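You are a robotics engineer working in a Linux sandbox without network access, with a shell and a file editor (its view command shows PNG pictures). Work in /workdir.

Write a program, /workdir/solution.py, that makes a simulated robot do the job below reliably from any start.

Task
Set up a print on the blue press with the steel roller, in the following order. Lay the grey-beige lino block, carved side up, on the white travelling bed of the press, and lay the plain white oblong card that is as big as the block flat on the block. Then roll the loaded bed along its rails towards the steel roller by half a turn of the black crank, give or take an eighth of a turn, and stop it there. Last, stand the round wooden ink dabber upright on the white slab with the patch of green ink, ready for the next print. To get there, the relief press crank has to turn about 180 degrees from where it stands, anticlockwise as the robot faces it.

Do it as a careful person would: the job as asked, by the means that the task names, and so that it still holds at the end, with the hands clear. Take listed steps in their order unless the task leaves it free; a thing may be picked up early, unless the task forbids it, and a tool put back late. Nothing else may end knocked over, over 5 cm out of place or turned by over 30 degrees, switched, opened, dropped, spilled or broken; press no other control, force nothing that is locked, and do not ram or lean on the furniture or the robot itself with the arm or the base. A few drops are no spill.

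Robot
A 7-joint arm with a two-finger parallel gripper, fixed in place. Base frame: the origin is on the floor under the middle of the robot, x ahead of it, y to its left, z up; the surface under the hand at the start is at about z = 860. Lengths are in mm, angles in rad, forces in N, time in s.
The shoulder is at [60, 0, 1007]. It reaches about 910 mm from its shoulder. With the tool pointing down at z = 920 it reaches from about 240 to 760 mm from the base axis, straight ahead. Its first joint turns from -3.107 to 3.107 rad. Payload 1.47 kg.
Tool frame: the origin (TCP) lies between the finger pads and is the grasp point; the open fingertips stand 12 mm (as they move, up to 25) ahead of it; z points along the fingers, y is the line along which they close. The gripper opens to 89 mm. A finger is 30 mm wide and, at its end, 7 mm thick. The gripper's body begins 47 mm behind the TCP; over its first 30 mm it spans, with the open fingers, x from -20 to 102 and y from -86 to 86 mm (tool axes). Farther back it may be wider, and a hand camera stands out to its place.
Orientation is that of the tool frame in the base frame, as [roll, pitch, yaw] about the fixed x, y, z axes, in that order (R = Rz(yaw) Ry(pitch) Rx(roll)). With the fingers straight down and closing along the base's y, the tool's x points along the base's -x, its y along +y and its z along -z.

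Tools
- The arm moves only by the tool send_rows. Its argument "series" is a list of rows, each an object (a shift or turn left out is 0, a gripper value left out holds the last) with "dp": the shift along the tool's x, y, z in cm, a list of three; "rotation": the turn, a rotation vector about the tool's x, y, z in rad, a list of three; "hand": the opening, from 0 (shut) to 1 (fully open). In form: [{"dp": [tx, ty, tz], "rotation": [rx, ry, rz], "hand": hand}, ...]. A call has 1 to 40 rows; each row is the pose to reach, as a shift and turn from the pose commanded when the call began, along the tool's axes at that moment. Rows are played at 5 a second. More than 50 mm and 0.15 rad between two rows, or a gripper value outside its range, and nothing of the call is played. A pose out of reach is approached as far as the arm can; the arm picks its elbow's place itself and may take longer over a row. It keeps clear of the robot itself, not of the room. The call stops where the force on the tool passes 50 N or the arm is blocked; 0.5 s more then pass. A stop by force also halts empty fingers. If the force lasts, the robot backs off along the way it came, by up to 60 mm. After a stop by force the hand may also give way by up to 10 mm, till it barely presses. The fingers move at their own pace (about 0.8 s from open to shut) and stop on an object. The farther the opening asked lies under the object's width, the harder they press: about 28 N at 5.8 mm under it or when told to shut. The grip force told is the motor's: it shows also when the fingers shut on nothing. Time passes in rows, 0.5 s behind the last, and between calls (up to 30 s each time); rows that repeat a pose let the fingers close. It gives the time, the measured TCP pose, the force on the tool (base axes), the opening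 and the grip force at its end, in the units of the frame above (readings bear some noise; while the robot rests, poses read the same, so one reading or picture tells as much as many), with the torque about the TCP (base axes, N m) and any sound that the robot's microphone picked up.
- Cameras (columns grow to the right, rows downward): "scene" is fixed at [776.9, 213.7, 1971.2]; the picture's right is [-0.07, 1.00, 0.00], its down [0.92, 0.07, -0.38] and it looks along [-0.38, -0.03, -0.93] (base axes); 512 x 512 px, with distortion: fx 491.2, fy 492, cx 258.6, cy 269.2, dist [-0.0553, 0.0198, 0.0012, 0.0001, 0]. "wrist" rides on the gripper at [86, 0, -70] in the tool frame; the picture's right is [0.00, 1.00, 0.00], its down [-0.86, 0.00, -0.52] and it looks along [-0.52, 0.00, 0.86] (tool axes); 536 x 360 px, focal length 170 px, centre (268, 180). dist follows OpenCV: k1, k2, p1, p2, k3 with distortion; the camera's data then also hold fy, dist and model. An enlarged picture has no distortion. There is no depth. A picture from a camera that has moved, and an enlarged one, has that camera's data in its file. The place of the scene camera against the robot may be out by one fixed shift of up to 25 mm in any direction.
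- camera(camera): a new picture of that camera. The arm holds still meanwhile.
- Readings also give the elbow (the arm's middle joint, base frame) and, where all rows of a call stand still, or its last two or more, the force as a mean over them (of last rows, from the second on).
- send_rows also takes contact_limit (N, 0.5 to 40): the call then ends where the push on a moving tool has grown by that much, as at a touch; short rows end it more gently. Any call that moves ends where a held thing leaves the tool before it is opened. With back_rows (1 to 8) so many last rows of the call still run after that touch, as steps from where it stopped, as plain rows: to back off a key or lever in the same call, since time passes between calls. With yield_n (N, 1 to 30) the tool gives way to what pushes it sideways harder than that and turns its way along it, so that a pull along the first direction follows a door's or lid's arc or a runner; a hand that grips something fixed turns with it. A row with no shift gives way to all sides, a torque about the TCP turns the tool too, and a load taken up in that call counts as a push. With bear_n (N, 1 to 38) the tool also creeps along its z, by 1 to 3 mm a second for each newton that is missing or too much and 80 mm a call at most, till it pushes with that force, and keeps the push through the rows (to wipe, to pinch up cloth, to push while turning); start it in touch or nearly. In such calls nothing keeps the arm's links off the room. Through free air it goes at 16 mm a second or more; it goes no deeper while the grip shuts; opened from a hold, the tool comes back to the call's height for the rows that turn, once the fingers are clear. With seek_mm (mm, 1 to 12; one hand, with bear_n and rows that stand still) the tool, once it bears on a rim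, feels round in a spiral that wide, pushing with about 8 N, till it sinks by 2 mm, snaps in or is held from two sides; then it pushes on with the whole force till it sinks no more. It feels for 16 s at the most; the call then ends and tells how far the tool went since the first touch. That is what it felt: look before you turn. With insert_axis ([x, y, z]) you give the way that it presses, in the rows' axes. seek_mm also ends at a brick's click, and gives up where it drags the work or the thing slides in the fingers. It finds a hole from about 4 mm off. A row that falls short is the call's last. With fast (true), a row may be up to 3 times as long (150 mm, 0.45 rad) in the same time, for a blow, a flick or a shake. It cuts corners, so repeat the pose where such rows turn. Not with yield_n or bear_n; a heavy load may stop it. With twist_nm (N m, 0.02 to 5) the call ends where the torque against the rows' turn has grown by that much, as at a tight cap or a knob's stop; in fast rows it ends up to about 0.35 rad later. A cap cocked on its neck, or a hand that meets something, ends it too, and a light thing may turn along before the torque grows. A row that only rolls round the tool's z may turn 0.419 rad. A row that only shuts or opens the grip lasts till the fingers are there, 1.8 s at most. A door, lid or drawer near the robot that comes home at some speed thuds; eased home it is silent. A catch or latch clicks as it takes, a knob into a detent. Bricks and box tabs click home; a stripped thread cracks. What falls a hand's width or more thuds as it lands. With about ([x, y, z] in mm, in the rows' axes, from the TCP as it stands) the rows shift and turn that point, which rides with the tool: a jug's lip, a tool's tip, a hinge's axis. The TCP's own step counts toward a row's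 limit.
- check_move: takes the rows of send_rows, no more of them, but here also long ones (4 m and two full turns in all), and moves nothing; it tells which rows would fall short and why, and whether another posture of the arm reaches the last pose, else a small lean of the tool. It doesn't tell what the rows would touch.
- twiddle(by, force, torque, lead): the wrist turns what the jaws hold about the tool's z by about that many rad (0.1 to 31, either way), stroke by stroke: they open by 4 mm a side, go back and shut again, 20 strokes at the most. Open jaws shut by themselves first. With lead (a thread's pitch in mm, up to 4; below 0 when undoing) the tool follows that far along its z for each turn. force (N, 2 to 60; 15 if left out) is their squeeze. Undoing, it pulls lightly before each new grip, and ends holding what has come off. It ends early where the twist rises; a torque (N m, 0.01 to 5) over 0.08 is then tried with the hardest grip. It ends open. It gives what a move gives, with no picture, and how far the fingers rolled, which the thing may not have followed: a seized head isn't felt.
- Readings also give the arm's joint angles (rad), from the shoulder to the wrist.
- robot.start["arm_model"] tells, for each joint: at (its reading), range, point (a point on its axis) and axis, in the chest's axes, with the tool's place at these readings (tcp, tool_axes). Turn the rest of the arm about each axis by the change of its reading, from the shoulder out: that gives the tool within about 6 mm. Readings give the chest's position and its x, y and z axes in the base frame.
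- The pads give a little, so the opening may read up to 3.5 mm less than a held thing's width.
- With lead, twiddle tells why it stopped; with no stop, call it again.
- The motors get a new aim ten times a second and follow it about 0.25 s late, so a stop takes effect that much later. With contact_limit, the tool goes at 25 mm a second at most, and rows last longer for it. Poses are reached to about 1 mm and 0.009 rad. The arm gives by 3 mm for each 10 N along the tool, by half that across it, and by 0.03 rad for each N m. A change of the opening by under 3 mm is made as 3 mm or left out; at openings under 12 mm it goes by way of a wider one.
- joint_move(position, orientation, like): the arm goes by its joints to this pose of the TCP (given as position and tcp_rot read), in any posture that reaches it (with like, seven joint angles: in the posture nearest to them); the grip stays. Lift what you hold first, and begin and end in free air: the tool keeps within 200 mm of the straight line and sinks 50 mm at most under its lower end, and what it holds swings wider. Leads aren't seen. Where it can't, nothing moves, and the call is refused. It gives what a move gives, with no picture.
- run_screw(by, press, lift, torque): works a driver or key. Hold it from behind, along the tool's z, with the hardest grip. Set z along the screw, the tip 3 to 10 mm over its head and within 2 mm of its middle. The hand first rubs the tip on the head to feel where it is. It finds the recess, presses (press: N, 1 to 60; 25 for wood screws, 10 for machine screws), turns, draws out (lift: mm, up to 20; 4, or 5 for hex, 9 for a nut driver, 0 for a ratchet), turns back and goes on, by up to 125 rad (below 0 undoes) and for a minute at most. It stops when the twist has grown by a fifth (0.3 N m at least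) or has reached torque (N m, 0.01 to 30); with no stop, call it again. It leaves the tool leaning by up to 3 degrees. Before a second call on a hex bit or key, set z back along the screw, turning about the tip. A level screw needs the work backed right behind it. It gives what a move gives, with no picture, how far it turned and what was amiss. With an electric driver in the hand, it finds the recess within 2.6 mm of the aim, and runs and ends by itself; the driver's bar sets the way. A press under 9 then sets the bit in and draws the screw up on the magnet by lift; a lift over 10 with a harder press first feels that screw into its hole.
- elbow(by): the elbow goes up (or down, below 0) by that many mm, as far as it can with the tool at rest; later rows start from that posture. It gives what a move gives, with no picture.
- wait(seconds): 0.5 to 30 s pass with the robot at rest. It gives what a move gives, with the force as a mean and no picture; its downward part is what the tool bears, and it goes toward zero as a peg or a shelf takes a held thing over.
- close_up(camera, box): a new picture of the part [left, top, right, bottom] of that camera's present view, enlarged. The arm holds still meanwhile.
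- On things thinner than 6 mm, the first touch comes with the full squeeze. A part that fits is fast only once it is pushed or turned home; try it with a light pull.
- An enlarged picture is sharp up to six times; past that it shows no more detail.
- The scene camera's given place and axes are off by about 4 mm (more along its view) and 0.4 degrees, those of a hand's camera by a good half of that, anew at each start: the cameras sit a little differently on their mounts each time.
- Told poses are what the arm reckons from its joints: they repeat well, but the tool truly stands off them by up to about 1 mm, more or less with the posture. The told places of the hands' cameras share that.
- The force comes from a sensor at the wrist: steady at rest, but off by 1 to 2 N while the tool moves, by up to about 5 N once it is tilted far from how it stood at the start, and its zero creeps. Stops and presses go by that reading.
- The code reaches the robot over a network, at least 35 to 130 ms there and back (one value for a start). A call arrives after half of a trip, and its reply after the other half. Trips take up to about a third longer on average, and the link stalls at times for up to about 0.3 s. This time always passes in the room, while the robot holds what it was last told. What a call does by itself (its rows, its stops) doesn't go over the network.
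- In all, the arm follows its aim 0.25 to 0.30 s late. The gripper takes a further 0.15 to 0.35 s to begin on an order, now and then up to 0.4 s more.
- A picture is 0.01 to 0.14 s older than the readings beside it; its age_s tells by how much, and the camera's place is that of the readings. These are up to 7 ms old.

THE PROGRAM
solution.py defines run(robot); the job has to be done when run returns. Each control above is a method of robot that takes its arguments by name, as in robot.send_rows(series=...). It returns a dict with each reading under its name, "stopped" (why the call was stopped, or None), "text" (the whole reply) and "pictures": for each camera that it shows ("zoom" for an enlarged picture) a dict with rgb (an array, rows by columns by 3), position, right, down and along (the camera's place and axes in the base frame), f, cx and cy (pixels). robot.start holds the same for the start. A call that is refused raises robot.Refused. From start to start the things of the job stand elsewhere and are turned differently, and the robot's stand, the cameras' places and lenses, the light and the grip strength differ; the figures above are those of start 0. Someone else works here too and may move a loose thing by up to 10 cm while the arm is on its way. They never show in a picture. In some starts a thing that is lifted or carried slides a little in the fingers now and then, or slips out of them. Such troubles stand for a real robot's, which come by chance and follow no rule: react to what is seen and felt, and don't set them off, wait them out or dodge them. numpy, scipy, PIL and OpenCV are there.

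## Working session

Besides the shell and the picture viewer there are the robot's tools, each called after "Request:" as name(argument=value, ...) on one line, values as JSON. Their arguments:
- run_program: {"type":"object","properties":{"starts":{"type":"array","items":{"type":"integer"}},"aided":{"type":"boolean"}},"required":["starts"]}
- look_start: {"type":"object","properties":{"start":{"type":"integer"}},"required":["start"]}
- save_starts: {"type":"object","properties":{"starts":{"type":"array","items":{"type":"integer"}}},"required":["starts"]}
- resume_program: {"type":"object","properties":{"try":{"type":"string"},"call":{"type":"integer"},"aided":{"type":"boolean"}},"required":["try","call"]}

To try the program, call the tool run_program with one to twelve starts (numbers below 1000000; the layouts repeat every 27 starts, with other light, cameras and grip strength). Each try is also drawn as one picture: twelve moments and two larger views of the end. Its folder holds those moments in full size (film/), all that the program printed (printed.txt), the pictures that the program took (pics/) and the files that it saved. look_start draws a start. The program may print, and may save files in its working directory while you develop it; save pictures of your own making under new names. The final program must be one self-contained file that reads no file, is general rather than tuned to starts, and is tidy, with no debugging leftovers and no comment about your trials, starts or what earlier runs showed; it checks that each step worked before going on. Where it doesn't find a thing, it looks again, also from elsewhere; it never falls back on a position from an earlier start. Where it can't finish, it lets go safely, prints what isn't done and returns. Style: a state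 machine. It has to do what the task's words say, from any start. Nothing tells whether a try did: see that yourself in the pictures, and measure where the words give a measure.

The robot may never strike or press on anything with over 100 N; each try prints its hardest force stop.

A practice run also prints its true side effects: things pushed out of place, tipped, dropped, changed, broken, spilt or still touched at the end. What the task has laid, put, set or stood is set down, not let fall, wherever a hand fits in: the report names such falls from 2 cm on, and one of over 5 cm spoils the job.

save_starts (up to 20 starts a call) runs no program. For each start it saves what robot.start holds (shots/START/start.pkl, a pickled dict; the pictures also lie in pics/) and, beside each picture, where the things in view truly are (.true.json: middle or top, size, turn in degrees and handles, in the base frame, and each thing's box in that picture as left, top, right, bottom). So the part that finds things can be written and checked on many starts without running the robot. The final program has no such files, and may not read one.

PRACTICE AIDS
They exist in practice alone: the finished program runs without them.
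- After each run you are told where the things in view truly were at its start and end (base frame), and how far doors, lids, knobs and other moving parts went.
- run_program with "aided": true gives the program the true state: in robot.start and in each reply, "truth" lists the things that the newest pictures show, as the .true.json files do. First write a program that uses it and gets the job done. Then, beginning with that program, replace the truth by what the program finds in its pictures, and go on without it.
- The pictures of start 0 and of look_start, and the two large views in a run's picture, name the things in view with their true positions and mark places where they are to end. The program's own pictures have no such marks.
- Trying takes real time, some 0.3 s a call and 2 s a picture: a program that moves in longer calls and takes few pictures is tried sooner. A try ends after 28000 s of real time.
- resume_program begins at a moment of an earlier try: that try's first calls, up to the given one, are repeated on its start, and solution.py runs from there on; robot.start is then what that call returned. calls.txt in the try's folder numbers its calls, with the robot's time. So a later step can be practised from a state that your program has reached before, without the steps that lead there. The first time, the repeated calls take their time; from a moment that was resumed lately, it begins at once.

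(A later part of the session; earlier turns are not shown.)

```bash
cd /workdir; ls; wc -l src/*; cat tmp/build.sh; cat tmp/mkres.py; cat tmp/p9.py; cat tmp/ed.py
```

```text
pics
runs
shots
solution.py
src
start0
tmp
   261 src/a_head.py
   248 src/b_arm.py
   275 src/c_slide.py
   422 src/d_vision.py
   504 src/e_job.py
   148 src/f_look.py
     0 src/log.txt
    63 src/z_aided.py
  1921 total
#!/bin/bash
# build.sh aided|aidedv
cd /workdir/src
cat a_head.py b_arm.py c_slide.py d_vision.py e_job.py f_look.py z_aided.py > ../solution.py
[ "$1" = v ] && sed -i 's/^VERBOSE=False/VERBOSE=True/' ../solution.py
python -c "exec(open('../solution.py').read())"
# mkres.py RUN body.py [view index] : builds solution.py that resumes with the frame of RUN; body defines go(job)
import sys,pickle,subprocess,numpy as np
run,body=sys.argv[1:3]; i=int(sys.argv[3]) if len(sys.argv)>3 else -1
n=int(run.split('start')[1])
import os
if not os.path.exists(f'/workdir/shots/{n}/start.pkl'): n%=27
S=pickle.load(open(f'/workdir/shots/{n}/start.pkl','rb'))
V=pickle.load(open(f'/workdir/runs/{run}/views.pkl','rb')); v=dict(V[i]); v['places']={k:x for w in V[:i%len(V)+1] for k,x in w['places'].items()}
subprocess.run('bash /workdir/tmp/build.sh',shell=True,check=True)
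def L(x):
    if isinstance(x,dict): return {k:L(y) for k,y in x.items()}
    return np.asarray(x).tolist()
keep={k:L(S[k]) for k in ('arm_model','chest axes','chest position')}
open('/workdir/solution.py','a').write(f'''
def run(robot):
    for k,x in {keep!r}.items():
        if k not in robot.start: robot.start[k]=x
    spy=Spy(robot); j=spy.job=Job(spy)
    j.arm.set_frame(np.array({L(v['origin'])}),np.array({L(v['axes'])})); j.arm.camera_error=np.array({L(v['error'])}); j.arm.gap=robot.start['finger_gap']
    j.places={{k:np.array(x) for k,x in {L(v['places'])}.items()}}; j.levels={{k:BENCH_Z for k in LOOKS}}; j.edges=[{float(v['edge'])}]; j.crank=j.crank_start=0.; j.bed_x=BED_X; j.step={v['step']}
    try: go(j)
    finally: pickle.dump(spy.pics,open('views.pkl','wb'))
def truth(j):
    j.robot.camera(camera='scene'); j.robot.camera(camera='wrist'); a=j.arm; out=[]
    for n in ('block','card','dabber'):
        t=j.robot.T.get(NAMES[n])
        if t: out.append(f"{{n}} {{np.r_[(a.axes.T@(np.array(t['centre'])-a.origin))[:2],wrap(t['yaw']-np.degrees(np.arctan2(a.axes[1,0],a.axes[0,0])),180)]}} z{{t['foot_top_z']}} t{{t['tilt']}}")
    print('T '+' | '.join(out[:2]))
def carry_on(j,state):
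    j.find_press=lambda: state
    j.find_press.__name__='resume'
    j.run()
'''+open(body).read())
def go(j):
    j.visits[0,'find_sheet']+=1; j.levels['block']=BED_Z; j.step=1
    j.locate_on_bench('dabber')
    j.find_crank=lambda: None
    carry_on(j,j.find_sheet)
def sub(f,a,b,n=1):
    s=open(f).read(); assert s.count(a)>=1,(f,a); open(f,'w').write(s.replace(a,b) if n==0 else s.replace(a,b,n))
def between(f,a,b,new):
    s=open(f).read(); i=s.index(a); k=s.index(b,i) if b else len(s); open(f,'w').write(s[:i]+new+s[k:])
A,B,C,D,E,F,Z=['/workdir/src/'+f+'.py' for f in 'a_head b_arm c_slide d_vision e_job f_look z_aided'.split()]
```

```bash
cd /workdir; cat src/a_head.py src/b_arm.py
```

```text
"""Sets up a print: block on the bed, card on the block, half a turn of the crank, dabber on the ink.

The block and the card are too wide and too thin to be picked off the bench, so each is slid part way
over the bench's front edge, pinched by its faces, and hinged down again where it belongs.

Everything is reckoned in the press's frame (mm, rad): the origin lies on the floor under the middle
of the roller, x runs along the rails to the right, y away from the robot and z up.
"""
from collections import Counter, namedtuple
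from itertools import product

import cv2
import numpy as np
from scipy.interpolate import RegularGridInterpolator
from scipy.ndimage import gaussian_filter1d
from scipy.spatial.transform import Rotation

rad = np.radians
UP = np.array([0.0, 0.0, 1.0])
QUARTER = np.pi / 2

# The press and the things of the job.
BENCH_Z, BENCH_LEFT = 860.0, -360.0
FOOT_Z, BED_Z = 873.0, 946.0
BED_HALF = np.array([120.0, 90.0])
BED_X = -163.0                # middle of the bed while the crank points up
BED_TRAVEL = 28.0             # mm for each rad of the crank
CRANK_Z, CRANK_RADIUS = 980.0, 85.0
HANDLE_Y, HANDLE_RADIUS = (-175.0, -123.0), 12.0
SHEET_HALF = np.array([60.0, 45.0])
THICKNESS = {"block": 6.0, "card": 0.7}
SLAB_HALF, SLAB_THICKNESS = np.array([65.0, 60.0]), 8.0
DABBER_RADIUS, DABBER_HEIGHT = 22.0, 95.0

# The hand.
FULL_GAP = 89.0
CAMERA = np.array([86.0, 0.0, -70.0])
SIGHT = np.array([-0.225, 0.0, 0.974])       # a line of sight from the camera that clears the fingers well
CHAMFER = rad(33)             # of a fingertip's back
WRIST_LENGTH = 247.0
TRAVEL_Z = 1140.0             # the arm changes its posture at this height

Way = namedtuple("Way", "p R gap")      # a pose of the tool and the opening of the fingers


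class Trouble(Exception):
    """A step went amiss; the job looks again and goes on."""


class GiveUp(Exception):
    """The job can't be finished."""


# ---------------------------------------------------------------- geometry

def heading(angle):
    """Level unit vector(s) at that angle from the x axis."""
    angle = np.asarray(angle, float)
    return np.stack([np.cos(angle), np.sin(angle), np.zeros_like(angle)], -1)


def yawed(angle):
    """Rotation matrix (or matrices) about the vertical."""
    x = heading(angle)
    return np.stack([x, np.cross(UP, x), np.broadcast_to(UP, x.shape)], -1)


def wrap(angle, period=2 * np.pi):
    return (angle + period / 2) % period - period / 2


def apart(a, b):
    """The level distance between two places."""
    return np.hypot(a[0] - b[0], a[1] - b[1])


def at_height(point, z):
    return np.array([point[0], point[1], z], float)


def leaning(course, lean):
    """The turn that swings fingers which point down towards `course`."""
    return Rotation.from_rotvec(lean * heading(course - QUARTER)).as_matrix()


def upright(yaw, lean=0.0):
    """Fingers down and side by side; the camera faces `yaw` and the fingers lean that way."""
    return leaning(yaw, lean) @ yawed(yaw) @ np.diag([1.0, -1.0, -1.0])


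def flatwise(yaw, dip, camera_side):
    """One finger over the other, pointing along `yaw` and `dip` below level; camera left (1) or right (-1)."""
    z = np.array([np.cos(dip), 0.0, -np.sin(dip)])
    x = np.array([0.0, camera_side, 0.0])
    return yawed(yaw) @ np.column_stack([x, np.cross(z, x), z])


def shifted(way, by):
    return way._replace(p=way.p + by)


def subdivide(paths, step, turn):
    """Cuts paths of equally many ways into short steps: positions, orientations and gaps, each [path, step]."""
    p, R, gap = (np.array([[way[k] for way in path] for path in paths], float) for k in range(3))
    out = [(p[:, 0], R[:, 0], gap[:, 0])]
    for i in range(p.shape[1] - 1):
        shift = p[:, i + 1] - p[:, i]
        twist = Rotation.from_matrix(R[:, i].transpose(0, 2, 1) @ R[:, i + 1]).as_rotvec()
        need = max(np.linalg.norm(shift, axis=1).max() / step, np.linalg.norm(twist, axis=1).max() / turn)
        count = max(1, int(np.ceil(need)))
        for t in np.arange(1, count + 1) / count:
            out.append((p[:, i] + t * shift, R[:, i] @ Rotation.from_rotvec(t * twist).as_matrix(),
                        gap[:, i] + t * (gap[:, i + 1] - gap[:, i])))
    return tuple(np.stack(column, 1) for column in zip(*out))


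def placed(points, p, R):
    """Points given in the tool's frame [..., n, 3], with the tool at the poses p, R."""
    return points @ np.swapaxes(R, -1, -2) + p[..., None, :]


def outline(pose, half, z):
    """Corners (the first four) and further rim points of rectangles at pose[..., (x, y, yaw)]."""
    rim = np.array([(1, 1), (-1, 1), (-1, -1), (1, -1), (1, 0), (-1, 0),
                    (0.33, 1), (-0.33, 1), (0.33, -1), (-0.33, -1)]) * half
    pose = np.asarray(pose, float)
    middle = np.concatenate([pose[..., :2], np.full(pose.shape[:-1] + (1,), z)], -1)
    return placed(np.pad(rim, ((0, 0), (0, 1))), middle, yawed(pose[..., 2]))


def handle_point(angle, y):
    """Axis of the crank's handle; the angle runs anticlockwise from the top, as the robot faces it."""
    angle, y = np.broadcast_arrays(angle, y)
    return np.stack([-CRANK_RADIUS * np.sin(angle), y, CRANK_Z + CRANK_RADIUS * np.cos(angle)], -1)


def shortfall(value, wanted, least=0.0):
    """A cost: 0 from `wanted` up, 1 at `least`, and endless below that."""
    return np.where(value < least, np.inf, (np.maximum(wanted - value, 0) / (wanted - least)) ** 2)


# ---------------------------------------------------------------- shapes of the hand and the room

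def knuckle_angle(gap):
    return np.arcsin((gap / 2 - 9) / 55)


def tip_length(gap):
    """How far the fingertips stand ahead of the TCP."""
    return 55 * np.cos(knuckle_angle(gap)) - 29.9


def hand_spheres(gap):
    """Centres [..., n, 3] and radii of spheres that fill the hand, bar the very fingertips."""
    gap = np.asarray(gap, float)
    tip, swing = tip_length(gap), knuckle_angle(gap) + rad(27)
    spheres = [(0, 0, -150, 42), (0, 0, -195, 42), (0, 0, -240, 48),
               (-42, 0, -101, 24), (55, 0, -100, 22), (86, 0, -78, 27)]
    for side in (-1, 1):
        spheres += [(0, side * 27, -72, 27), (0, side * 18, -110, 36),
                    (0, side * (23 + 55 * np.sin(swing)), 55 * np.cos(swing) - 97, 14)]
        spheres += [(x, side * (gap / 2 + 5), tip - back, 9) for x in (-8, 8) for back in (22, 38)]
    centres = np.stack([np.stack(np.broadcast_arrays(x, y, z, gap)[:3], -1) for x, y, z, _ in spheres], -2)
    return centres, np.array([sphere[3] for sphere in spheres], float)


def fingertips(gap):
    """Points that fill the last centimetres of both fingers."""
    return np.array([(x, side * (gap / 2 + part * np.interp(back, (0, 10), (6, 13))), tip_length(gap) - back)
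                     for x in np.linspace(-16, 16, 17) for side in (-1, 1)
                     for part in np.linspace(0, 1, 4) for back in np.arange(0, 16, 1.0)])


def pushing_offset(R, gap, ahead, height):
    """From the spot on the ground under the edge that the fingers push along `ahead`, to the TCP.

    The fingers just touch the ground, and the pushed edge reaches up to `height`."""
    points = fingertips(gap) @ R.T
    ground = points[:, 2].min()
    low = points[points[:, 2] <= ground + height]
    front = low[low @ ahead > (low @ ahead).max() - 0.5]
    return -at_height(front.mean(0), ground)


def box(xs, ys, zs):
    """An upright box as (middle, half sizes, yaw)."""
    ends = np.array([xs, ys, zs], float)
    return ends.mean(1), np.abs(ends[:, 1] - ends[:, 0]) / 2, 0.0


def standing(pose, half, z, height):
    """The box round a thing that rests at the height z; it reaches well down into what bears the thing."""
    return at_height(pose, z + height / 2 - 50), np.array([*half, height / 2 + 50]), pose[2]


def bench(edge):
    """The bench, whose front is at y = `edge`."""
    return box((BENCH_LEFT, 2000), (edge, 190), (0, BENCH_Z))


def crank_boxes(angle):
    x, _, z = handle_point(angle, 0.0)
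    reach = HANDLE_RADIUS + 2
    return [box((x - reach, x + reach), (HANDLE_Y[0] - 2, -112), (z - reach, z + reach)),
            box((min(x, 0) - 12, max(x, 0) + 12), (-126, -112), (min(z, CRANK_Z) - 12, max(z, CRANK_Z) + 12))]


def furniture(edge):
    """The press without its crank, and what stands round it."""
    return [box((BENCH_LEFT, 2000), (edge - 30, 190), (0, BENCH_Z - 55)),   # drawers and their handles
            box((-2000, 2000), (158, 600), (0, 1040)),                      # upstand
            box((-2000, 2000), (175, 600), (0, 2500)),                      # wall
            box((-2000, 2000), (20, 600), (1310, 2500)),                    # shelf
            box((-2000, -385), (-170, 600), (0, 1100)),                     # drying rack
            box((-2000, -370), (80, 600), (0, 1500)),
            box((440, 2000), (-215, 600), (0, 1150)),                       # things farther along the bench
            box((450, 2000), (edge, 600), (0, BENCH_Z + 20)),
            box((-292, 297), (-118, 118), (0, FOOT_Z)),                     # foot of the press
            box((-285, 290), (-86, 86), (0, BED_Z)),                        # rails
            box((-285, 290), (-91, 91), (BED_Z - 18, BED_Z)),               # the bed, wherever it stands
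            box((-30, 30), (-100, 100), (0, 1012)),                         # roller
            box((-50, 50), (-114, -92), (0, 1054)),                         # side frames
            box((-50, 50), (92, 114), (0, 1054))]


def clearance(boxes, points):
    """Distance from each point to the nearest box; below 0 inside one."""
    x, y, z = np.moveaxis(np.asarray(points, np.float32), -1, 0).copy()
    best = np.full(x.shape, 1000, np.float32)
    for middle, half, yaw in boxes:
        (mx, my, mz), (hx, hy, hz) = middle.tolist(), half.tolist()
        a, b = x - mx, y - my
        if yaw:
            cos, sin = float(np.cos(yaw)), float(np.sin(yaw))
            a, b = cos * a + sin * b, cos * b - sin * a
        a, b, c = np.abs(a) - hx, np.abs(b) - hy, np.abs(z - mz) - hz
        outside = np.sqrt(np.maximum(a, 0) ** 2 + np.maximum(b, 0) ** 2 + np.maximum(c, 0) ** 2)
        best = np.minimum(best, outside + np.minimum(np.maximum(np.maximum(a, b), c), 0))
    return best


def hand_room(boxes, p, R, gap):
    """The distance of the hand, at each of the poses, from the nearest box."""
    centres, radii = hand_spheres(gap)
    return (clearance(boxes, placed(centres, p, R)) - radii).min(-1)


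def hand_cost(boxes, p, R, gap, least=2.0):
    """The cost of the hand's nearness to the boxes along the poses [..., step]; endless where it would meet one."""
    centres, radii = hand_spheres(gap)
    points = placed(centres, p, R).astype(np.float32)
    return sum(shortfall((clearance([one], points) - radii).min((-1, -2)), 18.0, least) for one in boxes)


def rod_distance(points, a, b):
    """Distance of points [..., n, 3] from the segment a to b."""
    a, span = a[..., None, :], (b - a)[..., None, :]
    t = np.clip(((points - a) * span).sum(-1) / (span * span).sum(-1), 0, 1)
    return np.linalg.norm(points - a - t[..., None] * span, axis=-1)


# ---------------------------------------------------------------- the arm

class Kinematics:
    """The arm's model, for many postures at once; `origin` and `axes` place the working frame in the base frame."""

    def __init__(self, start, origin, axes):
        model = start["arm_model"]
        chest = axes.T @ np.array(start["chest axes"]).T
        offset = axes.T @ (np.array(start["chest position"]) - origin)
        self.at = np.array(model["at"])
        self.low, self.high = np.array(model["range"]).T
        self.points = np.array(model["point"]) @ chest.T + offset
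        self.axes = np.array(model["axis"]) @ chest.T
        self.axes /= np.linalg.norm(self.axes, axis=1, keepdims=True)
        self.tcp = chest @ model["tcp"] + offset
        self.tool = chest @ np.array(model["tool_axes"]).T
        self.shoulder = self.points[0]
        self.forward = np.arctan2(chest[1, 0], chest[0, 0])
        self.pole = axes.T @ (np.array([-108.0, 163.0, 0.0]) - origin)      # it carries the scene camera

    def chain(self, q):
        """For postures q[n, 7]: a point on each joint's axis, the axes, and the tool's pose."""
        R, t = np.tile(np.eye(3), (len(q), 1, 1)), np.zeros((len(q), 3))
        points, axes = [], []
        for j in range(7):
            points.append(R @ self.points[j] + t)
            axes.append(R @ self.axes[j])
            R = R @ Rotation.from_rotvec(np.outer(q[:, j] - self.at[j], self.axes[j])).as_matrix()
            t = points[j] - R @ self.points[j]
        return np.stack(points, 1), np.stack(axes, 1), R @ self.tcp + t, R @ self.tool

    def solve(self, q, p, R, rounds):
        """Takes the postures to the poses by the least change; gives them and what they miss by (mm)."""
        lever = 300.0
        for remaining in range(rounds, -1, -1):
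            points, axes, tcp, tool = self.chain(q)
            miss = np.hstack([(p - tcp) / lever, Rotation.from_matrix(R @ tool.transpose(0, 2, 1)).as_rotvec()])
            if not remaining:
                return q, np.linalg.norm(miss, axis=1) * lever
            Jt = np.concatenate([np.cross(axes, tcp[:, None] - points) / lever, axes], 2)
            dq = (Jt @ np.linalg.solve(Jt.transpose(0, 2, 1) @ Jt + 2e-3 * np.eye(6), miss[..., None]))[..., 0]
            q = np.clip(q + dq / np.maximum(1, 2 * np.abs(dq).max(1, keepdims=True)), self.low, self.high)

    def guesses(self, p, R):
        """Elbow-up postures [pose, guess, 7] from which to solve for the poses."""
        reach = p - WRIST_LENGTH * R[:, :, 2] - self.shoulder
        bearing = wrap(np.arctan2(reach[:, 1], reach[:, 0]) - self.forward)
        shapes = np.array([(-swivel, 0.1, swivel, 1.2, 0.0, 1.2, roll)
                           for swivel in (-0.6, 0.0, 0.6) for roll in (-1.8, 1.8)])
        return shapes + bearing[:, None, None] * np.eye(7)[0]

    def room_to_move(self, boxes, q):
        """How far the links stay from the boxes, and the wrist and hand from the rest of the robot."""
        points, axes, tcp, tool = self.chain(q)
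        upper, elbow, wrist = points[:, 2], points[:, 3], points[:, 4]
        links = np.stack([wrist - back * axes[:, 4] for back in (0, 90, 180, 270)] + [elbow, upper], 1)
        centres, radii = hand_spheres(FULL_GAP / 2)
        hand = np.concatenate([placed(centres, tcp, tool), wrist[:, None]], 1)
        radii = np.append(radii, 50)
        foot, mast = at_height(self.shoulder, 0), at_height(self.pole, 2000)
        return np.min([clearance(boxes, links).min(1) - 60,
                       (rod_distance(hand, foot, self.shoulder) - radii).min(1) - 70,
                       (rod_distance(hand, self.shoulder, upper) - radii).min(1) - 55,
                       (rod_distance(hand, self.pole, mast) - radii).min(1) - 30,
                       rod_distance(links, self.pole, mast).min(1) - 90], 0)

    def follow(self, boxes, q, p, R):
        """The cost of following the poses p, R [n, step] from the postures q; endless where it fails."""
        worst, margin, room, jerk = np.zeros(len(q)), np.full(len(q), np.inf), np.full(len(q), np.inf), 0.0
        for i in range(p.shape[1]):
            before = q
            q, miss = self.solve(q, p[:, i], R[:, i], 3)
            worst = np.maximum(worst, miss)
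            jerk = np.maximum(jerk, np.abs(q - before).max(1))
            margin = np.minimum(margin, np.minimum(q - self.low, self.high - q).min(1))
            room = np.minimum(room, self.room_to_move(boxes, q))
        return (shortfall(-worst, -0.2, -1.5) + 2 * shortfall(margin, 0.5, 0.05) + 3 * shortfall(room, 50)
                + shortfall(-jerk, -0.3, -0.8))

    def swings_are_clear(self, boxes, q_from, q_to):
        """Whether the joints can go straight between the postures [n, 7], without straying or coming too near."""
        q = np.linspace(*np.broadcast_arrays(q_from, q_to), 24)
        _, _, tcp, tool = self.chain(q.reshape(-1, 7))
        room = np.minimum(self.room_to_move(boxes, q.reshape(-1, 7)), hand_room(boxes, tcp, tool, FULL_GAP) - 15)
        room, tcp = room.reshape(len(q), -1), tcp.reshape(len(q), -1, 3).swapaxes(0, 1)
        stray = rod_distance(tcp, tcp[:, 0], tcp[:, -1] + 1e-3).max(1)
        sink = np.minimum(tcp[:, 0, 2], tcp[:, -1, 2]) - tcp[..., 2].min(1)
        return (room.min(0) > np.minimum(np.minimum(room[0], room[-1]) - 5, 0)) & (stray < 170) & (sink < 40)


class Arm:
    """Moves the robot, in the working frame."""

    def __init__(self, robot):
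        self.robot, self.reply, self.gap = robot, robot.start, FULL_GAP
        self.camera_error = np.zeros(6)        # the shift and turn of the hand's camera from its told place
        self.set_frame(np.zeros(3), np.eye(3))

    def set_frame(self, origin, axes):
        self.origin, self.axes = origin, axes
        self.model = Kinematics(self.robot.start, origin, axes)

    def move_frame(self, pose):
        self.set_frame(self.origin + self.axes @ at_height(pose, 0), self.axes @ yawed(pose[2]))

    @property
    def here(self):
        R = Rotation.from_euler("xyz", self.reply["tcp_rot"]).as_matrix()
        return Way(self.axes.T @ (np.array(self.reply["position"]) - self.origin), self.axes.T @ R, self.gap)

    @property
    def posture(self):
        return np.array(self.reply["joint angles"])

    @property
    def holding(self):
        return self.gap == 0 and self.reply["finger_gap"] > 0.3

    def overhead(self, way):
        """The pose from which `way` is approached: high, nearly upright, in front of the shelf, well in reach."""
        axis, excess = np.cross(UP, way.R[:, 2]), max(np.arccos(np.clip(-way.R[2, 2], -1, 1)) - rad(25), 0.0)
        R = Rotation.from_rotvec(excess * axis / max(np.linalg.norm(axis), 1e-6)).as_matrix() @ way.R
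        p = np.array([way.p[0], np.clip(way.p[1], -340.0, -190.0), np.clip(way.p[2], TRAVEL_Z, TRAVEL_Z + 100)])
        reach = p - WRIST_LENGTH * R[:, 2] - self.model.shoulder
        beyond = np.hypot(*reach[:2]) / np.sqrt(630.0 ** 2 - reach[2] ** 2)
        return Way(p - at_height(reach, 0) * max(1 - 1 / beyond, 0), R, way.gap)

    def rows(self, ways):
        p0, R0, _ = self.here
        return [{"dp": (R0.T @ (p - p0) / 10).tolist(),
                 "rotation": Rotation.from_matrix(R0.T @ R).as_rotvec().tolist(),
                 "hand": float(np.clip(gap / FULL_GAP, 0, 1))} for p, R, gap in ways]

    def try_move(self, ways, step=30.0, turn=0.12, slack=8.0, **options):
        """Goes through the ways. Gives None on arrival, else why it stopped."""
        steps = [Way(*way) for way in zip(*(part[0, 1:] for part in subdivide([[self.here, *ways]], step, turn)))]
        while steps:
            batch, steps = steps[:38], steps[38:]
            self.reply = self.robot.send_rows(series=self.rows(batch + batch[-1:] * 2), **options)
            self.gap = batch[-1].gap
            if self.reply["stopped"]:
                if batch[0].gap != batch[-1].gap:
                    self.gap = self.reply["finger_gap"]
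                return self.reply["stopped"]
            if "out of reach" in self.reply["text"] or np.linalg.norm(self.here.p - batch[-1].p) > slack:
                return "the arm fell short"
        return None

    def move(self, ways, **options):
        stopped = self.try_move(ways, **options)
        if stopped:
            raise Trouble(stopped)

    def grip(self, gap):
        self.reply = self.robot.send_rows(series=[{"hand": gap / FULL_GAP}] * 3)
        self.gap = gap

    def feel_down(self, expected, beyond, force):
        """Sinks until it touches, at most `beyond` under the expected height of the TCP; tells whether it did."""
        while True:
            start = self.here
            stopped = self.try_move([start._replace(p=at_height(start.p, expected - beyond))],
                                    step=2.0, contact_limit=force)
            if stopped and "changed" not in stopped:
                raise Trouble(stopped)
            z = self.here.p[2]
            if not stopped or z < expected + 2.5 or z > start.p[2] - 1.5:      # an early touch is felt twice
                return bool(stopped)

    def scrape(self, ways, free_force):
        """Goes along the ways bearing lightly on the surface; `free_force` is the reading in free air."""
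        press = {"bear_n": float(max(1.0, free_force + 2.5)), "insert_axis": (-self.here.R[2]).tolist()}
        self.move([self.here], **press)
        level = (self.here.p - ways[0].p)[2] * UP
        self.move([shifted(way, level) for way in ways[1:]], step=8.0, turn=0.08, **press)

    def wipe(self, ways, extra_force=0.0):
        """Comes down on the surface under the first of the ways, and scrapes along them."""
        self.move([shifted(ways[0], 12 * UP)])
        free_force = self.reply["ft_force"][2]
        if not self.feel_down(ways[0].p[2], 5.0, 3.0) or self.here.p[2] > ways[0].p[2] + 3.5:
            raise Trouble("the fingers didn't come down where they should")
        self.scrape(ways, free_force + extra_force)

    def swing(self, way, posture):
        """Goes to the pose by the joints; tells whether it got there."""
        try:
            self.reply = self.robot.joint_move(
                position=(self.axes @ way.p + self.origin).tolist(),
                orientation=Rotation.from_matrix(self.axes @ way.R).as_euler("xyz").tolist(), like=posture.tolist())
        except self.robot.Refused:
            return False
        if self.reply["stopped"]:
            raise Trouble(self.reply["stopped"])
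        return np.linalg.norm(self.here.p - way.p) < 10

    def swing_round(self, boxes, way, posture):
        """Like swing, but by way of a further posture where the direct way isn't free."""
        model = self.model
        if model.swings_are_clear(boxes, self.posture[None], posture)[0] and self.swing(way, posture):
            return True
        scatter = np.random.default_rng(0).normal(size=(300, 7)) * (0.5, 0.5, 0.3, 0.5, 0.5, 0.5, 0.6)
        vias = np.clip((self.posture + posture) / 2 + scatter, model.low + 0.2, model.high - 0.2)
        room = model.room_to_move(boxes, vias)
        clear = model.swings_are_clear(boxes, self.posture, vias) & model.swings_are_clear(boxes, vias, posture)
        _, _, tcp, tool = model.chain(vias)
        clear &= (room > 20) & (hand_room(boxes, tcp, tool, FULL_GAP) > 50) & (tcp[:, 1] < -150)
        for k in sorted(np.flatnonzero(clear), key=lambda k: np.abs(scatter[k]).sum() - min(room[k], 100) / 40)[:3]:
            if self.swing(Way(tcp[k], tool[k], self.gap), vias[k]):
                return model.swings_are_clear(boxes, self.posture[None], posture)[0] and self.swing(way, posture)
        return False

    def rank(self, boxes, paths, costs, most=60):
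        """How the arm can follow the paths from overhead and back, best first: (cost, index, first posture)."""
        if not paths:
            return []
        paths = [[self.overhead(path[0]), *path, self.overhead(path[-1])] for path in paths]
        p, R, gap = subdivide(paths, 20.0, 0.2)
        costs = np.asarray(costs, float) + 2 * hand_cost(boxes, p, R, gap)
        free = [i for i in np.argsort(costs)[:most] if np.isfinite(costs[i])]
        if not free:
            return []
        p, R, _ = subdivide([paths[i] for i in free], 45.0, 0.25)
        guesses = self.model.guesses(p[:, 0], R[:, 0])
        owner = np.repeat(np.arange(len(free)), guesses.shape[1])
        q, miss = self.model.solve(guesses.reshape(-1, 7), p[owner, 0], R[owner, 0], 30)
        q, owner = q[miss < 1], owner[miss < 1]
        if not len(q):
            return []
        index = np.array(free)[owner]
        total = (costs[index] + self.model.follow(boxes, q, p[owner], R[owner])
                 + 0.05 * np.abs(q - self.posture).sum(1) + 0.15 * np.abs(q[:, [2, 4]]).sum(1) + (q[:, 5] < 0))
        return [(total[k], index[k], q[k]) for k in np.argsort(total) if np.isfinite(total[k])]

    def approach(self, boxes, paths, costs):
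        """Goes to the start of the best path that the arm can follow. Gives its index, or None."""
        for _, index, posture in self.rank(boxes, paths, costs)[:8]:
            path, above = paths[index], self.overhead(paths[index][0])
            if not self.swing_round(boxes, above, posture):
                continue
            p, R, _ = subdivide([[above, *path]], 45.0, 0.25)
            if (np.isfinite(self.model.follow(boxes, self.posture[None], p, R)[0])
                    and "every row is in reach" in self.robot.check_move(series=self.rows(path))["text"]):
                self.move(path[:1])
                return index
        return None
```

```bash
cd /workdir; cat src/c_slide.py
```

```text
# ---------------------------------------------------------------- sliding and pinching the flat things
# A sheet (the block or the card) has the pose (x, y, yaw of its long side). A push is (side, bend, length):
# both fingers bear on one edge and drive the sheet along yaw + side * 90 degrees, on an arc of that curvature.

PUSH_BEND = (1 / 150, 1 / 100)           # the tightest arcs for a push on a short and on a long edge
PUSH_LEVER = (3000.0, 2600.0)            # on an arc the fingers bear off the middle by this times the bend
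RUN_UP = 9.0                             # the fingers come down this far behind the edge
INSET = 15.0                             # the sheet's middle stays this far within the bench's edge
PINCH_DIP, LAY_DIP = rad(40), rad(42)
PINCH_DEPTH, PINCH_CREEP = 33.0, 5.0     # the sheet ends this much less deep in the fingers as they shut
FEEL_SHORT = 28.0                        # the support is felt for this much short, in case the sheet has slid


def slid(pose, side, bend, length):
    """Where a push takes the sheet."""
    turn = bend * length
    chord = length * np.sinc(turn / (2 * np.pi))
    course = pose[..., 2] + side * QUARTER + turn / 2
    return np.stack([pose[..., 0] + chord * np.cos(course), pose[..., 1] + chord * np.sin(course),
                     pose[..., 2] + turn], -1)


def length_to(pose, side, bend, y):
    """How long a push must be to bring the sheet's middle forward to y; NaN where it never does."""
    course = pose[..., 2] + side * QUARTER
    with np.errstate(invalid="ignore"):
        arrival = -np.arccos(np.cos(course) - bend * (y - pose[..., 1]))
        return (wrap(arrival - course) * np.sign(bend)) / np.abs(bend)


class Stance:
    """A way to hold the hand for a push along x: its orientation, its opening, and how little it is liked."""

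    def __init__(self, R, gap, cost):
        self.R, self.gap, self.cost = R, gap, cost
        self.offset = {name: pushing_offset(R, gap, heading(0.0), thickness)
                       for name, thickness in THICKNESS.items()}
        self.toes = np.array([(x, side * (gap / 2 + out), tip_length(gap) - back)
                              for x in range(-16, 17, 8) for side in (-1, 1) for out, back in ((6, 0), (13, 10))])

    def poses(self, name, track, side, bend):
        """The tool's poses [..., step] as it pushes a sheet along `track` with its fingertips on the bench."""
        side, bend = np.asarray(side)[..., None], np.asarray(bend)[..., None]
        contact = np.stack(np.broadcast_arrays(-SHEET_HALF[side % 2], -np.take(PUSH_LEVER, side % 2) * bend, 0), -1)
        frames = yawed(track[..., 2] + side * QUARTER)
        p = track * (1, 1, 0) + BENCH_Z * UP + (frames @ (contact + self.offset[name])[..., None])[..., 0]
        return p, frames @ self.R


# With the fingers side by side, the hand stands upright or leans over the sheet. For narrow places the fingers
# are shut, and to get under the crank the hand leans aside.
STANCES = sorted([Stance(R, 36.0, 0.5 * lean) for lean in rad([0, 20, 35, 48])
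                  for R in (upright(0.0, -lean), upright(np.pi, lean))]
                 + [Stance(leaning(QUARTER, aside) @ flatwise(0.0, QUARTER, side), 0.0, 0.8 + 3 * abs(aside))
                    for aside in rad([0, -32, 32]) for side in (1, -1)], key=lambda stance: stance.cost)


def push_track(pose, side, bend, length, count):
    """Poses [..., count + 1] along pushes, the first of them a run-up behind the sheet."""
    side, bend, length = (np.asarray(value)[..., None] for value in (side, bend, length))
    along = np.concatenate([np.full(length.shape, -RUN_UP), length * np.linspace(0, 1, count)], -1)
    return slid(pose[..., None, :], side, np.where(along < 0, 0, bend), along)


class Pinch:
    """A hold on a sheet's near long edge, and the poses that hinge it up or down about its far edge."""

    def __init__(self, name, camera_side, offset, depth):
        self.thickness, self.camera_side, self.offset, self.depth = THICKNESS[name], camera_side, offset, depth

    @staticmethod
    def at_edge(pose, edge, camera_side):
        """For sheets over the bench's edge: the hand's course, its offset to the left, and the depth it gets."""
        skew = wrap(pose[..., 2], np.pi)
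        least = 12.0 if camera_side < 0 else -25.0      # on the right, the camera must miss the press's side frame
        offset = np.clip(25 * skew / rad(15), least, 25.0)
        overhang = (SHEET_HALF[1] - (pose[..., 1] - edge) / np.cos(skew)
                    + offset * np.tan(skew) - 16 * np.abs(np.tan(skew)))
        return skew + QUARTER, offset, np.minimum((overhang - 3) / np.cos(PINCH_DIP), PINCH_DEPTH)

    @staticmethod
    def is_possible(pose, edge, camera_side, spare=0.0):
        """Whether enough of the sheet stands over the edge; `spare` (0 to 1) leaves room for a push's error."""
        course, _, depth = Pinch.at_edge(pose, edge, camera_side)
        return ((depth >= 27 + 4 * spare) & (pose[..., 1] - edge >= 2 + 11 * spare)
                & (np.abs(course - QUARTER) <= rad(61 - 7 * spare)))

    def hinged(self, middle, course, dip, slope, gap):
        """The lower finger bears the near edge of a sheet that rises by `slope` from where it lay at `middle`."""
        ahead, left = heading(course), heading(course + QUARTER)
        edge = (middle + SHEET_HALF[1] * ahead + self.offset * left
                - 2 * SHEET_HALF[1] * (np.cos(slope) * ahead - np.sin(slope) * UP))
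        along, across = np.cos(dip) * ahead - np.sin(dip) * UP, np.sin(dip) * ahead + np.cos(dip) * UP
        return Way(edge + (self.depth - tip_length(gap)) * along + gap / 2 * across,
                   flatwise(course, dip, self.camera_side), gap)

    def held(self, middle, course, dip):
        """The shut hand holds the sheet with its far edge where it would be if it lay at `middle`."""
        return self.hinged(middle, course, dip, dip, self.thickness)._replace(gap=0.0)

    def rim(self):
        """Points round the held sheet, in the tool's frame."""
        tcp, R, _ = self.held(np.zeros(3), QUARTER, 0.0)
        return (outline((0, 0, 0), SHEET_HALF, 0.0) - tcp) @ R

    def pick_up(self, middle, course):
        """The ways down in front of the bench, and those that get under the sheet and hinge it up."""
        wide = (self.thickness + 9 + self.depth * np.sin(PINCH_DIP)) / np.cos(PINCH_DIP)
        narrow, ahead = self.thickness + 14, heading(course)
        under = self.hinged(middle, course, PINCH_DIP, 0.0, wide)
        before = shifted(under, -40 * ahead - 4 * UP)
        top = PINCH_DIP - 7 / (2 * SHEET_HALF[1])
        lift = [self.hinged(middle, course, PINCH_DIP, t * top, np.interp(t, (0.15, 1), (wide, narrow)))
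                for t in np.linspace(0, 1, 7)]
        raised = shifted(self.held(middle, course, PINCH_DIP), 2 * ahead + 4 * UP)._replace(gap=narrow)
        return [shifted(before, 100 * UP), before], [shifted(under, -4 * UP), *lift, raised]

    def let_down(self, middle, course):
        """From where the far edge touches: the ways that open, lower the near edge and draw out."""
        gap, back = 36.0, -heading(course)
        first = LAY_DIP - (gap - self.thickness) / (4 * SHEET_HALF[1])
        last = np.arcsin((2 + 7 * np.cos(LAY_DIP) + self.depth * np.sin(LAY_DIP)) / (2 * SHEET_HALF[1]))
        ways = [self.hinged(middle, course, LAY_DIP, slope, gap) for slope in np.linspace(first, last, 4)]
        return ways + [shifted(ways[-1], out * back + up * UP) for out, up in ((32, 0), (40, 25), (55, 45))]


class Transfer:
    """The ways that take a sheet from `pose` at the bench's edge to `end`, where the hand's course is `end_course`.

    It is carried along the lane y = `lane`, with its far edge at the height z and tilted by `dip`.
    A `roll` of half a turn, either way, turns it over."""

    def __init__(self, name, pose, edge, end, end_course, camera_side, lane, z, dip, roll=0.0):
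        course, offset, depth = Pinch.at_edge(pose, edge, camera_side)
        middle, high = at_height(pose, BENCH_Z), BED_Z + 32
        pinch = Pinch(name, camera_side, offset, depth)
        self.down, self.lift = pinch.pick_up(middle, course)
        pinch.depth -= PINCH_CREEP
        in_lane = pinch.held(np.array([pose[0], lane, z]), course, dip)
        self.carry = [pinch.held(middle + 22 * heading(course) + 18 * UP, course, PINCH_DIP), in_lane]
        if roll:
            self.carry += [in_lane._replace(R=in_lane.R @ yawed(part * roll)) for part in (0.5, 1.0)]
            pinch = Pinch(name, -camera_side, -offset, pinch.depth)
        self.carry += [pinch.held(np.array([end[0], lane, z]), end_course, dip),
                       pinch.held(np.array([end[0], lane, high]), end_course, dip),
                       pinch.held(at_height(end, high) - FEEL_SHORT * heading(end_course), end_course, LAY_DIP)]
        self.pinch, self.path = pinch, self.down + self.lift + self.carry + pinch.let_down(end, end_course)

    def sheet_room(self, boxes):
        """How near the carried sheet comes to the boxes."""
        p, R, _ = subdivide([self.carry], 15.0, 0.1)
        return clearance(boxes, placed(self.pinch.rim(), p, R)).min()


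class EdgeChart:
    """How awkward it is for the arm to take a sheet to the bed from each place and skew at the bench's edge."""

    def __init__(self, arm, boxes, edge, end):
        xs, skews = np.arange(-300.0, 340.0, 30.0), rad(np.arange(-54, 55, 18))
        paths = [Transfer("block", np.array([x, edge + INSET, skew]), edge, end, QUARTER, side,
                          -250.0, BENCH_Z + 22, rad(55)).path for side, x, skew in product((1, -1), xs, skews)]
        costs = np.full(len(paths), np.inf)
        for cost, index, _ in arm.rank(boxes, paths, np.zeros(len(paths)), most=None)[::-1]:
            costs[index] = cost
        costs = np.minimum(0.6 * (costs - min(costs.min(), 100)), 25.0)
        self.tables = {side: RegularGridInterpolator((xs, skews), table, bounds_error=False, fill_value=np.inf)
                       for side, table in zip((1, -1), costs.reshape(2, len(xs), len(skews)))}
        self.failures = []           # poses from which the arm found no way after all

    def cost(self, pose, camera_side):
        place = np.column_stack([pose[:, 0], wrap(pose[:, 2], np.pi)])
        cost = self.tables[camera_side](place) + 0.5 * (place[:, 1] / rad(40)) ** 2
        for x, _, yaw in self.failures:
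            cost += 25 * np.exp(-(((place - (x, wrap(yaw, np.pi))) / (35, rad(15))) ** 2).sum(1))
        return cost


class SlidePlanner:
    """Finds up to three pushes that leave a sheet over the bench's edge where the hand can pinch it."""

    def __init__(self, name, start, fixed, loose, edge, chart):
        self.name, self.start, self.edge, self.chart = name, start, edge, chart
        self.things, self.boxes = fixed + loose, fixed + loose + [bench(edge)]
        rim = outline(start, SHEET_HALF, BENCH_Z - 25)      # what the sheet lies on already doesn't stop it
        self.fixed, self.loose = ([one for one in boxes if clearance([one], rim).min() > -7] for boxes in (fixed, loose))

    def pinch_cost(self, pose, mind_the_hand):
        """How awkward the pinch is at the poses [n, 3]; endless where there is none."""
        best = np.full(len(pose), np.inf)
        for camera_side in (1, -1):
            fit = Pinch.is_possible(pose, self.edge, camera_side, spare=1.0)
            cost = self.chart.cost(pose[fit], camera_side)
            if mind_the_hand:
                course, offset, _ = Pinch.at_edge(pose[fit], self.edge, camera_side)
                way = Pinch(self.name, camera_side, 0.0, PINCH_DEPTH).held(BENCH_Z * UP, 0.0, PINCH_DIP)
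                p = pose[fit] * (1, 1, 0) + yawed(course) @ way.p + offset[:, None] * heading(course + QUARTER)
                cost += hand_cost(self.boxes, p[:, None], (yawed(course) @ way.R)[:, None], 20.0, 4.0)
            best[fit] = np.minimum(best[fit], cost)
        return best

    def stance_cost(self, stance, track, side, bend):
        """The cost of the pushes in that stance; endless where the hand would meet something."""
        p, R = stance.poses(self.name, track, side, bend)
        toes = placed(stance.toes, p + UP, R)
        cost = (stance.cost + hand_cost(self.boxes, p, R, stance.gap, 3.0)
                + shortfall(clearance(self.things, toes).min((-1, -2)), 10.0, 1.0))
        within = (toes[..., ::2, 1] - self.edge).reshape(toes.shape[:-2] + (5, 2)).max(-2)
        climbs = ((within[..., 0, :] < 3) & (within.max(-2) > -3)).any(-1)
        off_bench = (within[..., 0, :].max(-1) < 3) | (toes[..., 0].min((-1, -2)) < BENCH_LEFT + 5)
        return np.where(climbs | off_bench, np.inf, cost)

    def push_cost(self, pose, push):
        """The cost of the pushes [n, 3] from the poses; endless where the sheet or the hand would meet something."""
        side, bend, length = push[:, 0].astype(int), push[:, 1], push[:, 2]
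        track = push_track(pose, side, bend, length, 7)
        rim, cost = outline(track[:, 1:], SHEET_HALF, BENCH_Z - 25), np.zeros(len(push))
        for boxes, weight, wanted, least in ((self.loose, 3, 14.0, -3.0), (self.fixed, 2, 6.0, -7.0)):
            room = clearance(boxes, rim).min(2)
            on_the_way = room[:, 1:].min(1) - np.minimum(room[:, 0], 0)      # an overlap at the start may be left
            cost += weight * shortfall(np.minimum(on_the_way, room[:, -1]), wanted, least)
        inset = np.minimum(track[:, 1:, 1] - self.edge, track[:, 1:, 0] - BENCH_LEFT - 30)
        cost[inset.min(1) < np.minimum(inset[:, 0], INSET) - 2] = np.inf
        hand = np.full(len(push), np.inf)
        for stance in STANCES:
            open_ = np.isfinite(cost) & (hand > stance.cost + 0.4)
            hand[open_] = np.minimum(
                hand[open_], self.stance_cost(stance, track[open_][:, [0, 2, 4, 7]], side[open_], bend[open_]))
        return cost + hand

    def options(self, pose, lengths):
        """All pushes from the poses [n, 3], to the edge or by the given lengths: (from which pose, push, end)."""
        kinds = np.array([(side, PUSH_BEND[side % 2] * part) for side in range(4) for part in (-1, -0.5, 1e-4, 0.5, 1)])
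        parent, kind = (grid.ravel() for grid in np.indices((len(pose), len(kinds))))
        side, bend = kinds[kind].T
        reach = length_to(pose[parent], side, bend, self.edge + INSET)
        length = np.concatenate([reach] + [np.full(len(parent), value) for value in lengths])
        parent, side, bend = (np.tile(column, len(lengths) + 1) for column in (parent, side, bend))
        keep = (length > 1) & (length < 260) & (np.abs(bend * length) < rad(100))
        parent, push = parent[keep], np.column_stack([side, bend, length])[keep]
        return parent, push, slid(pose[parent], *push.T)

    def plan(self):
        """First pushes of the best plans, best first; failing those, pushes that bring the sheet into the open."""
        pose, spent, first, found = self.start[None], np.zeros(1), None, []
        for depth in range(3):
            parent, push, end = self.options(pose, np.arange(20, 230, 20) if depth < 2 else ())
            cost = spent[parent] + 1 + push[:, 2] / 250 + 0.4 * np.abs(push[:, 1] * push[:, 2])
            opening = push if first is None else first[parent]
            total = cost + self.pinch_cost(end, mind_the_hand=False)
            order = np.argsort(total)[:min(2500, np.isfinite(total).sum())]
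            total = (cost[order] + self.push_cost(pose[parent[order]], push[order])
                     + self.pinch_cost(end[order], mind_the_hand=True))
            found += [(total[k], tuple(opening[order[k]])) for k in np.flatnonzero(np.isfinite(total))]
            if depth == 2 or min(found, default=(np.inf,))[0] < depth + 2.9:
                break
            leads_on = (push[:, 2] > 12) & (end[:, 1] > self.edge + 5) & (end[:, 1] < max(-160, self.start[1] + 10))
            order = np.flatnonzero(leads_on)[np.argsort(cost[leads_on])]
            if depth:
                cell = np.round(end[order] / (15, 15, rad(10))).astype(int) % (1000, 1000, 18)
                order = order[np.sort(np.unique(cell, axis=0, return_index=True)[1])][:5000]
            cost = cost[order] + self.push_cost(pose[parent[order]], push[order])
            free = np.isfinite(cost)
            pose, spent, first = end[order[free]], cost[free], opening[order[free]]
            gain = abs(self.start[1] - self.edge - 90) - np.abs(pose[:, 1] - self.edge - 90)
            found += [(100 + spent[k] - gain[k] / 30, tuple(first[k])) for k in np.flatnonzero(gain > 8)]
        return [(int(side), bend, length) for side, bend, length in dict.fromkeys(push for _, push in sorted(found))]

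    def plan_aside(self, x):
        """Pushes that take the sheet farther from x and leave it well on the bench, best first."""
        parent, push, end = self.options(self.start[None], np.arange(20, 230, 20))
        cost = (self.push_cost(self.start[None][parent], push) + shortfall(end[:, 1] - self.edge, 80.0, 35.0)
                + 8 * shortfall(np.abs(end[:, 0] - x), 260.0, min(abs(self.start[0] - x) + 15, 250.0)))
        return [(int(push[k, 0]), *push[k, 1:]) for k in np.argsort(cost) if np.isfinite(cost[k])]
```

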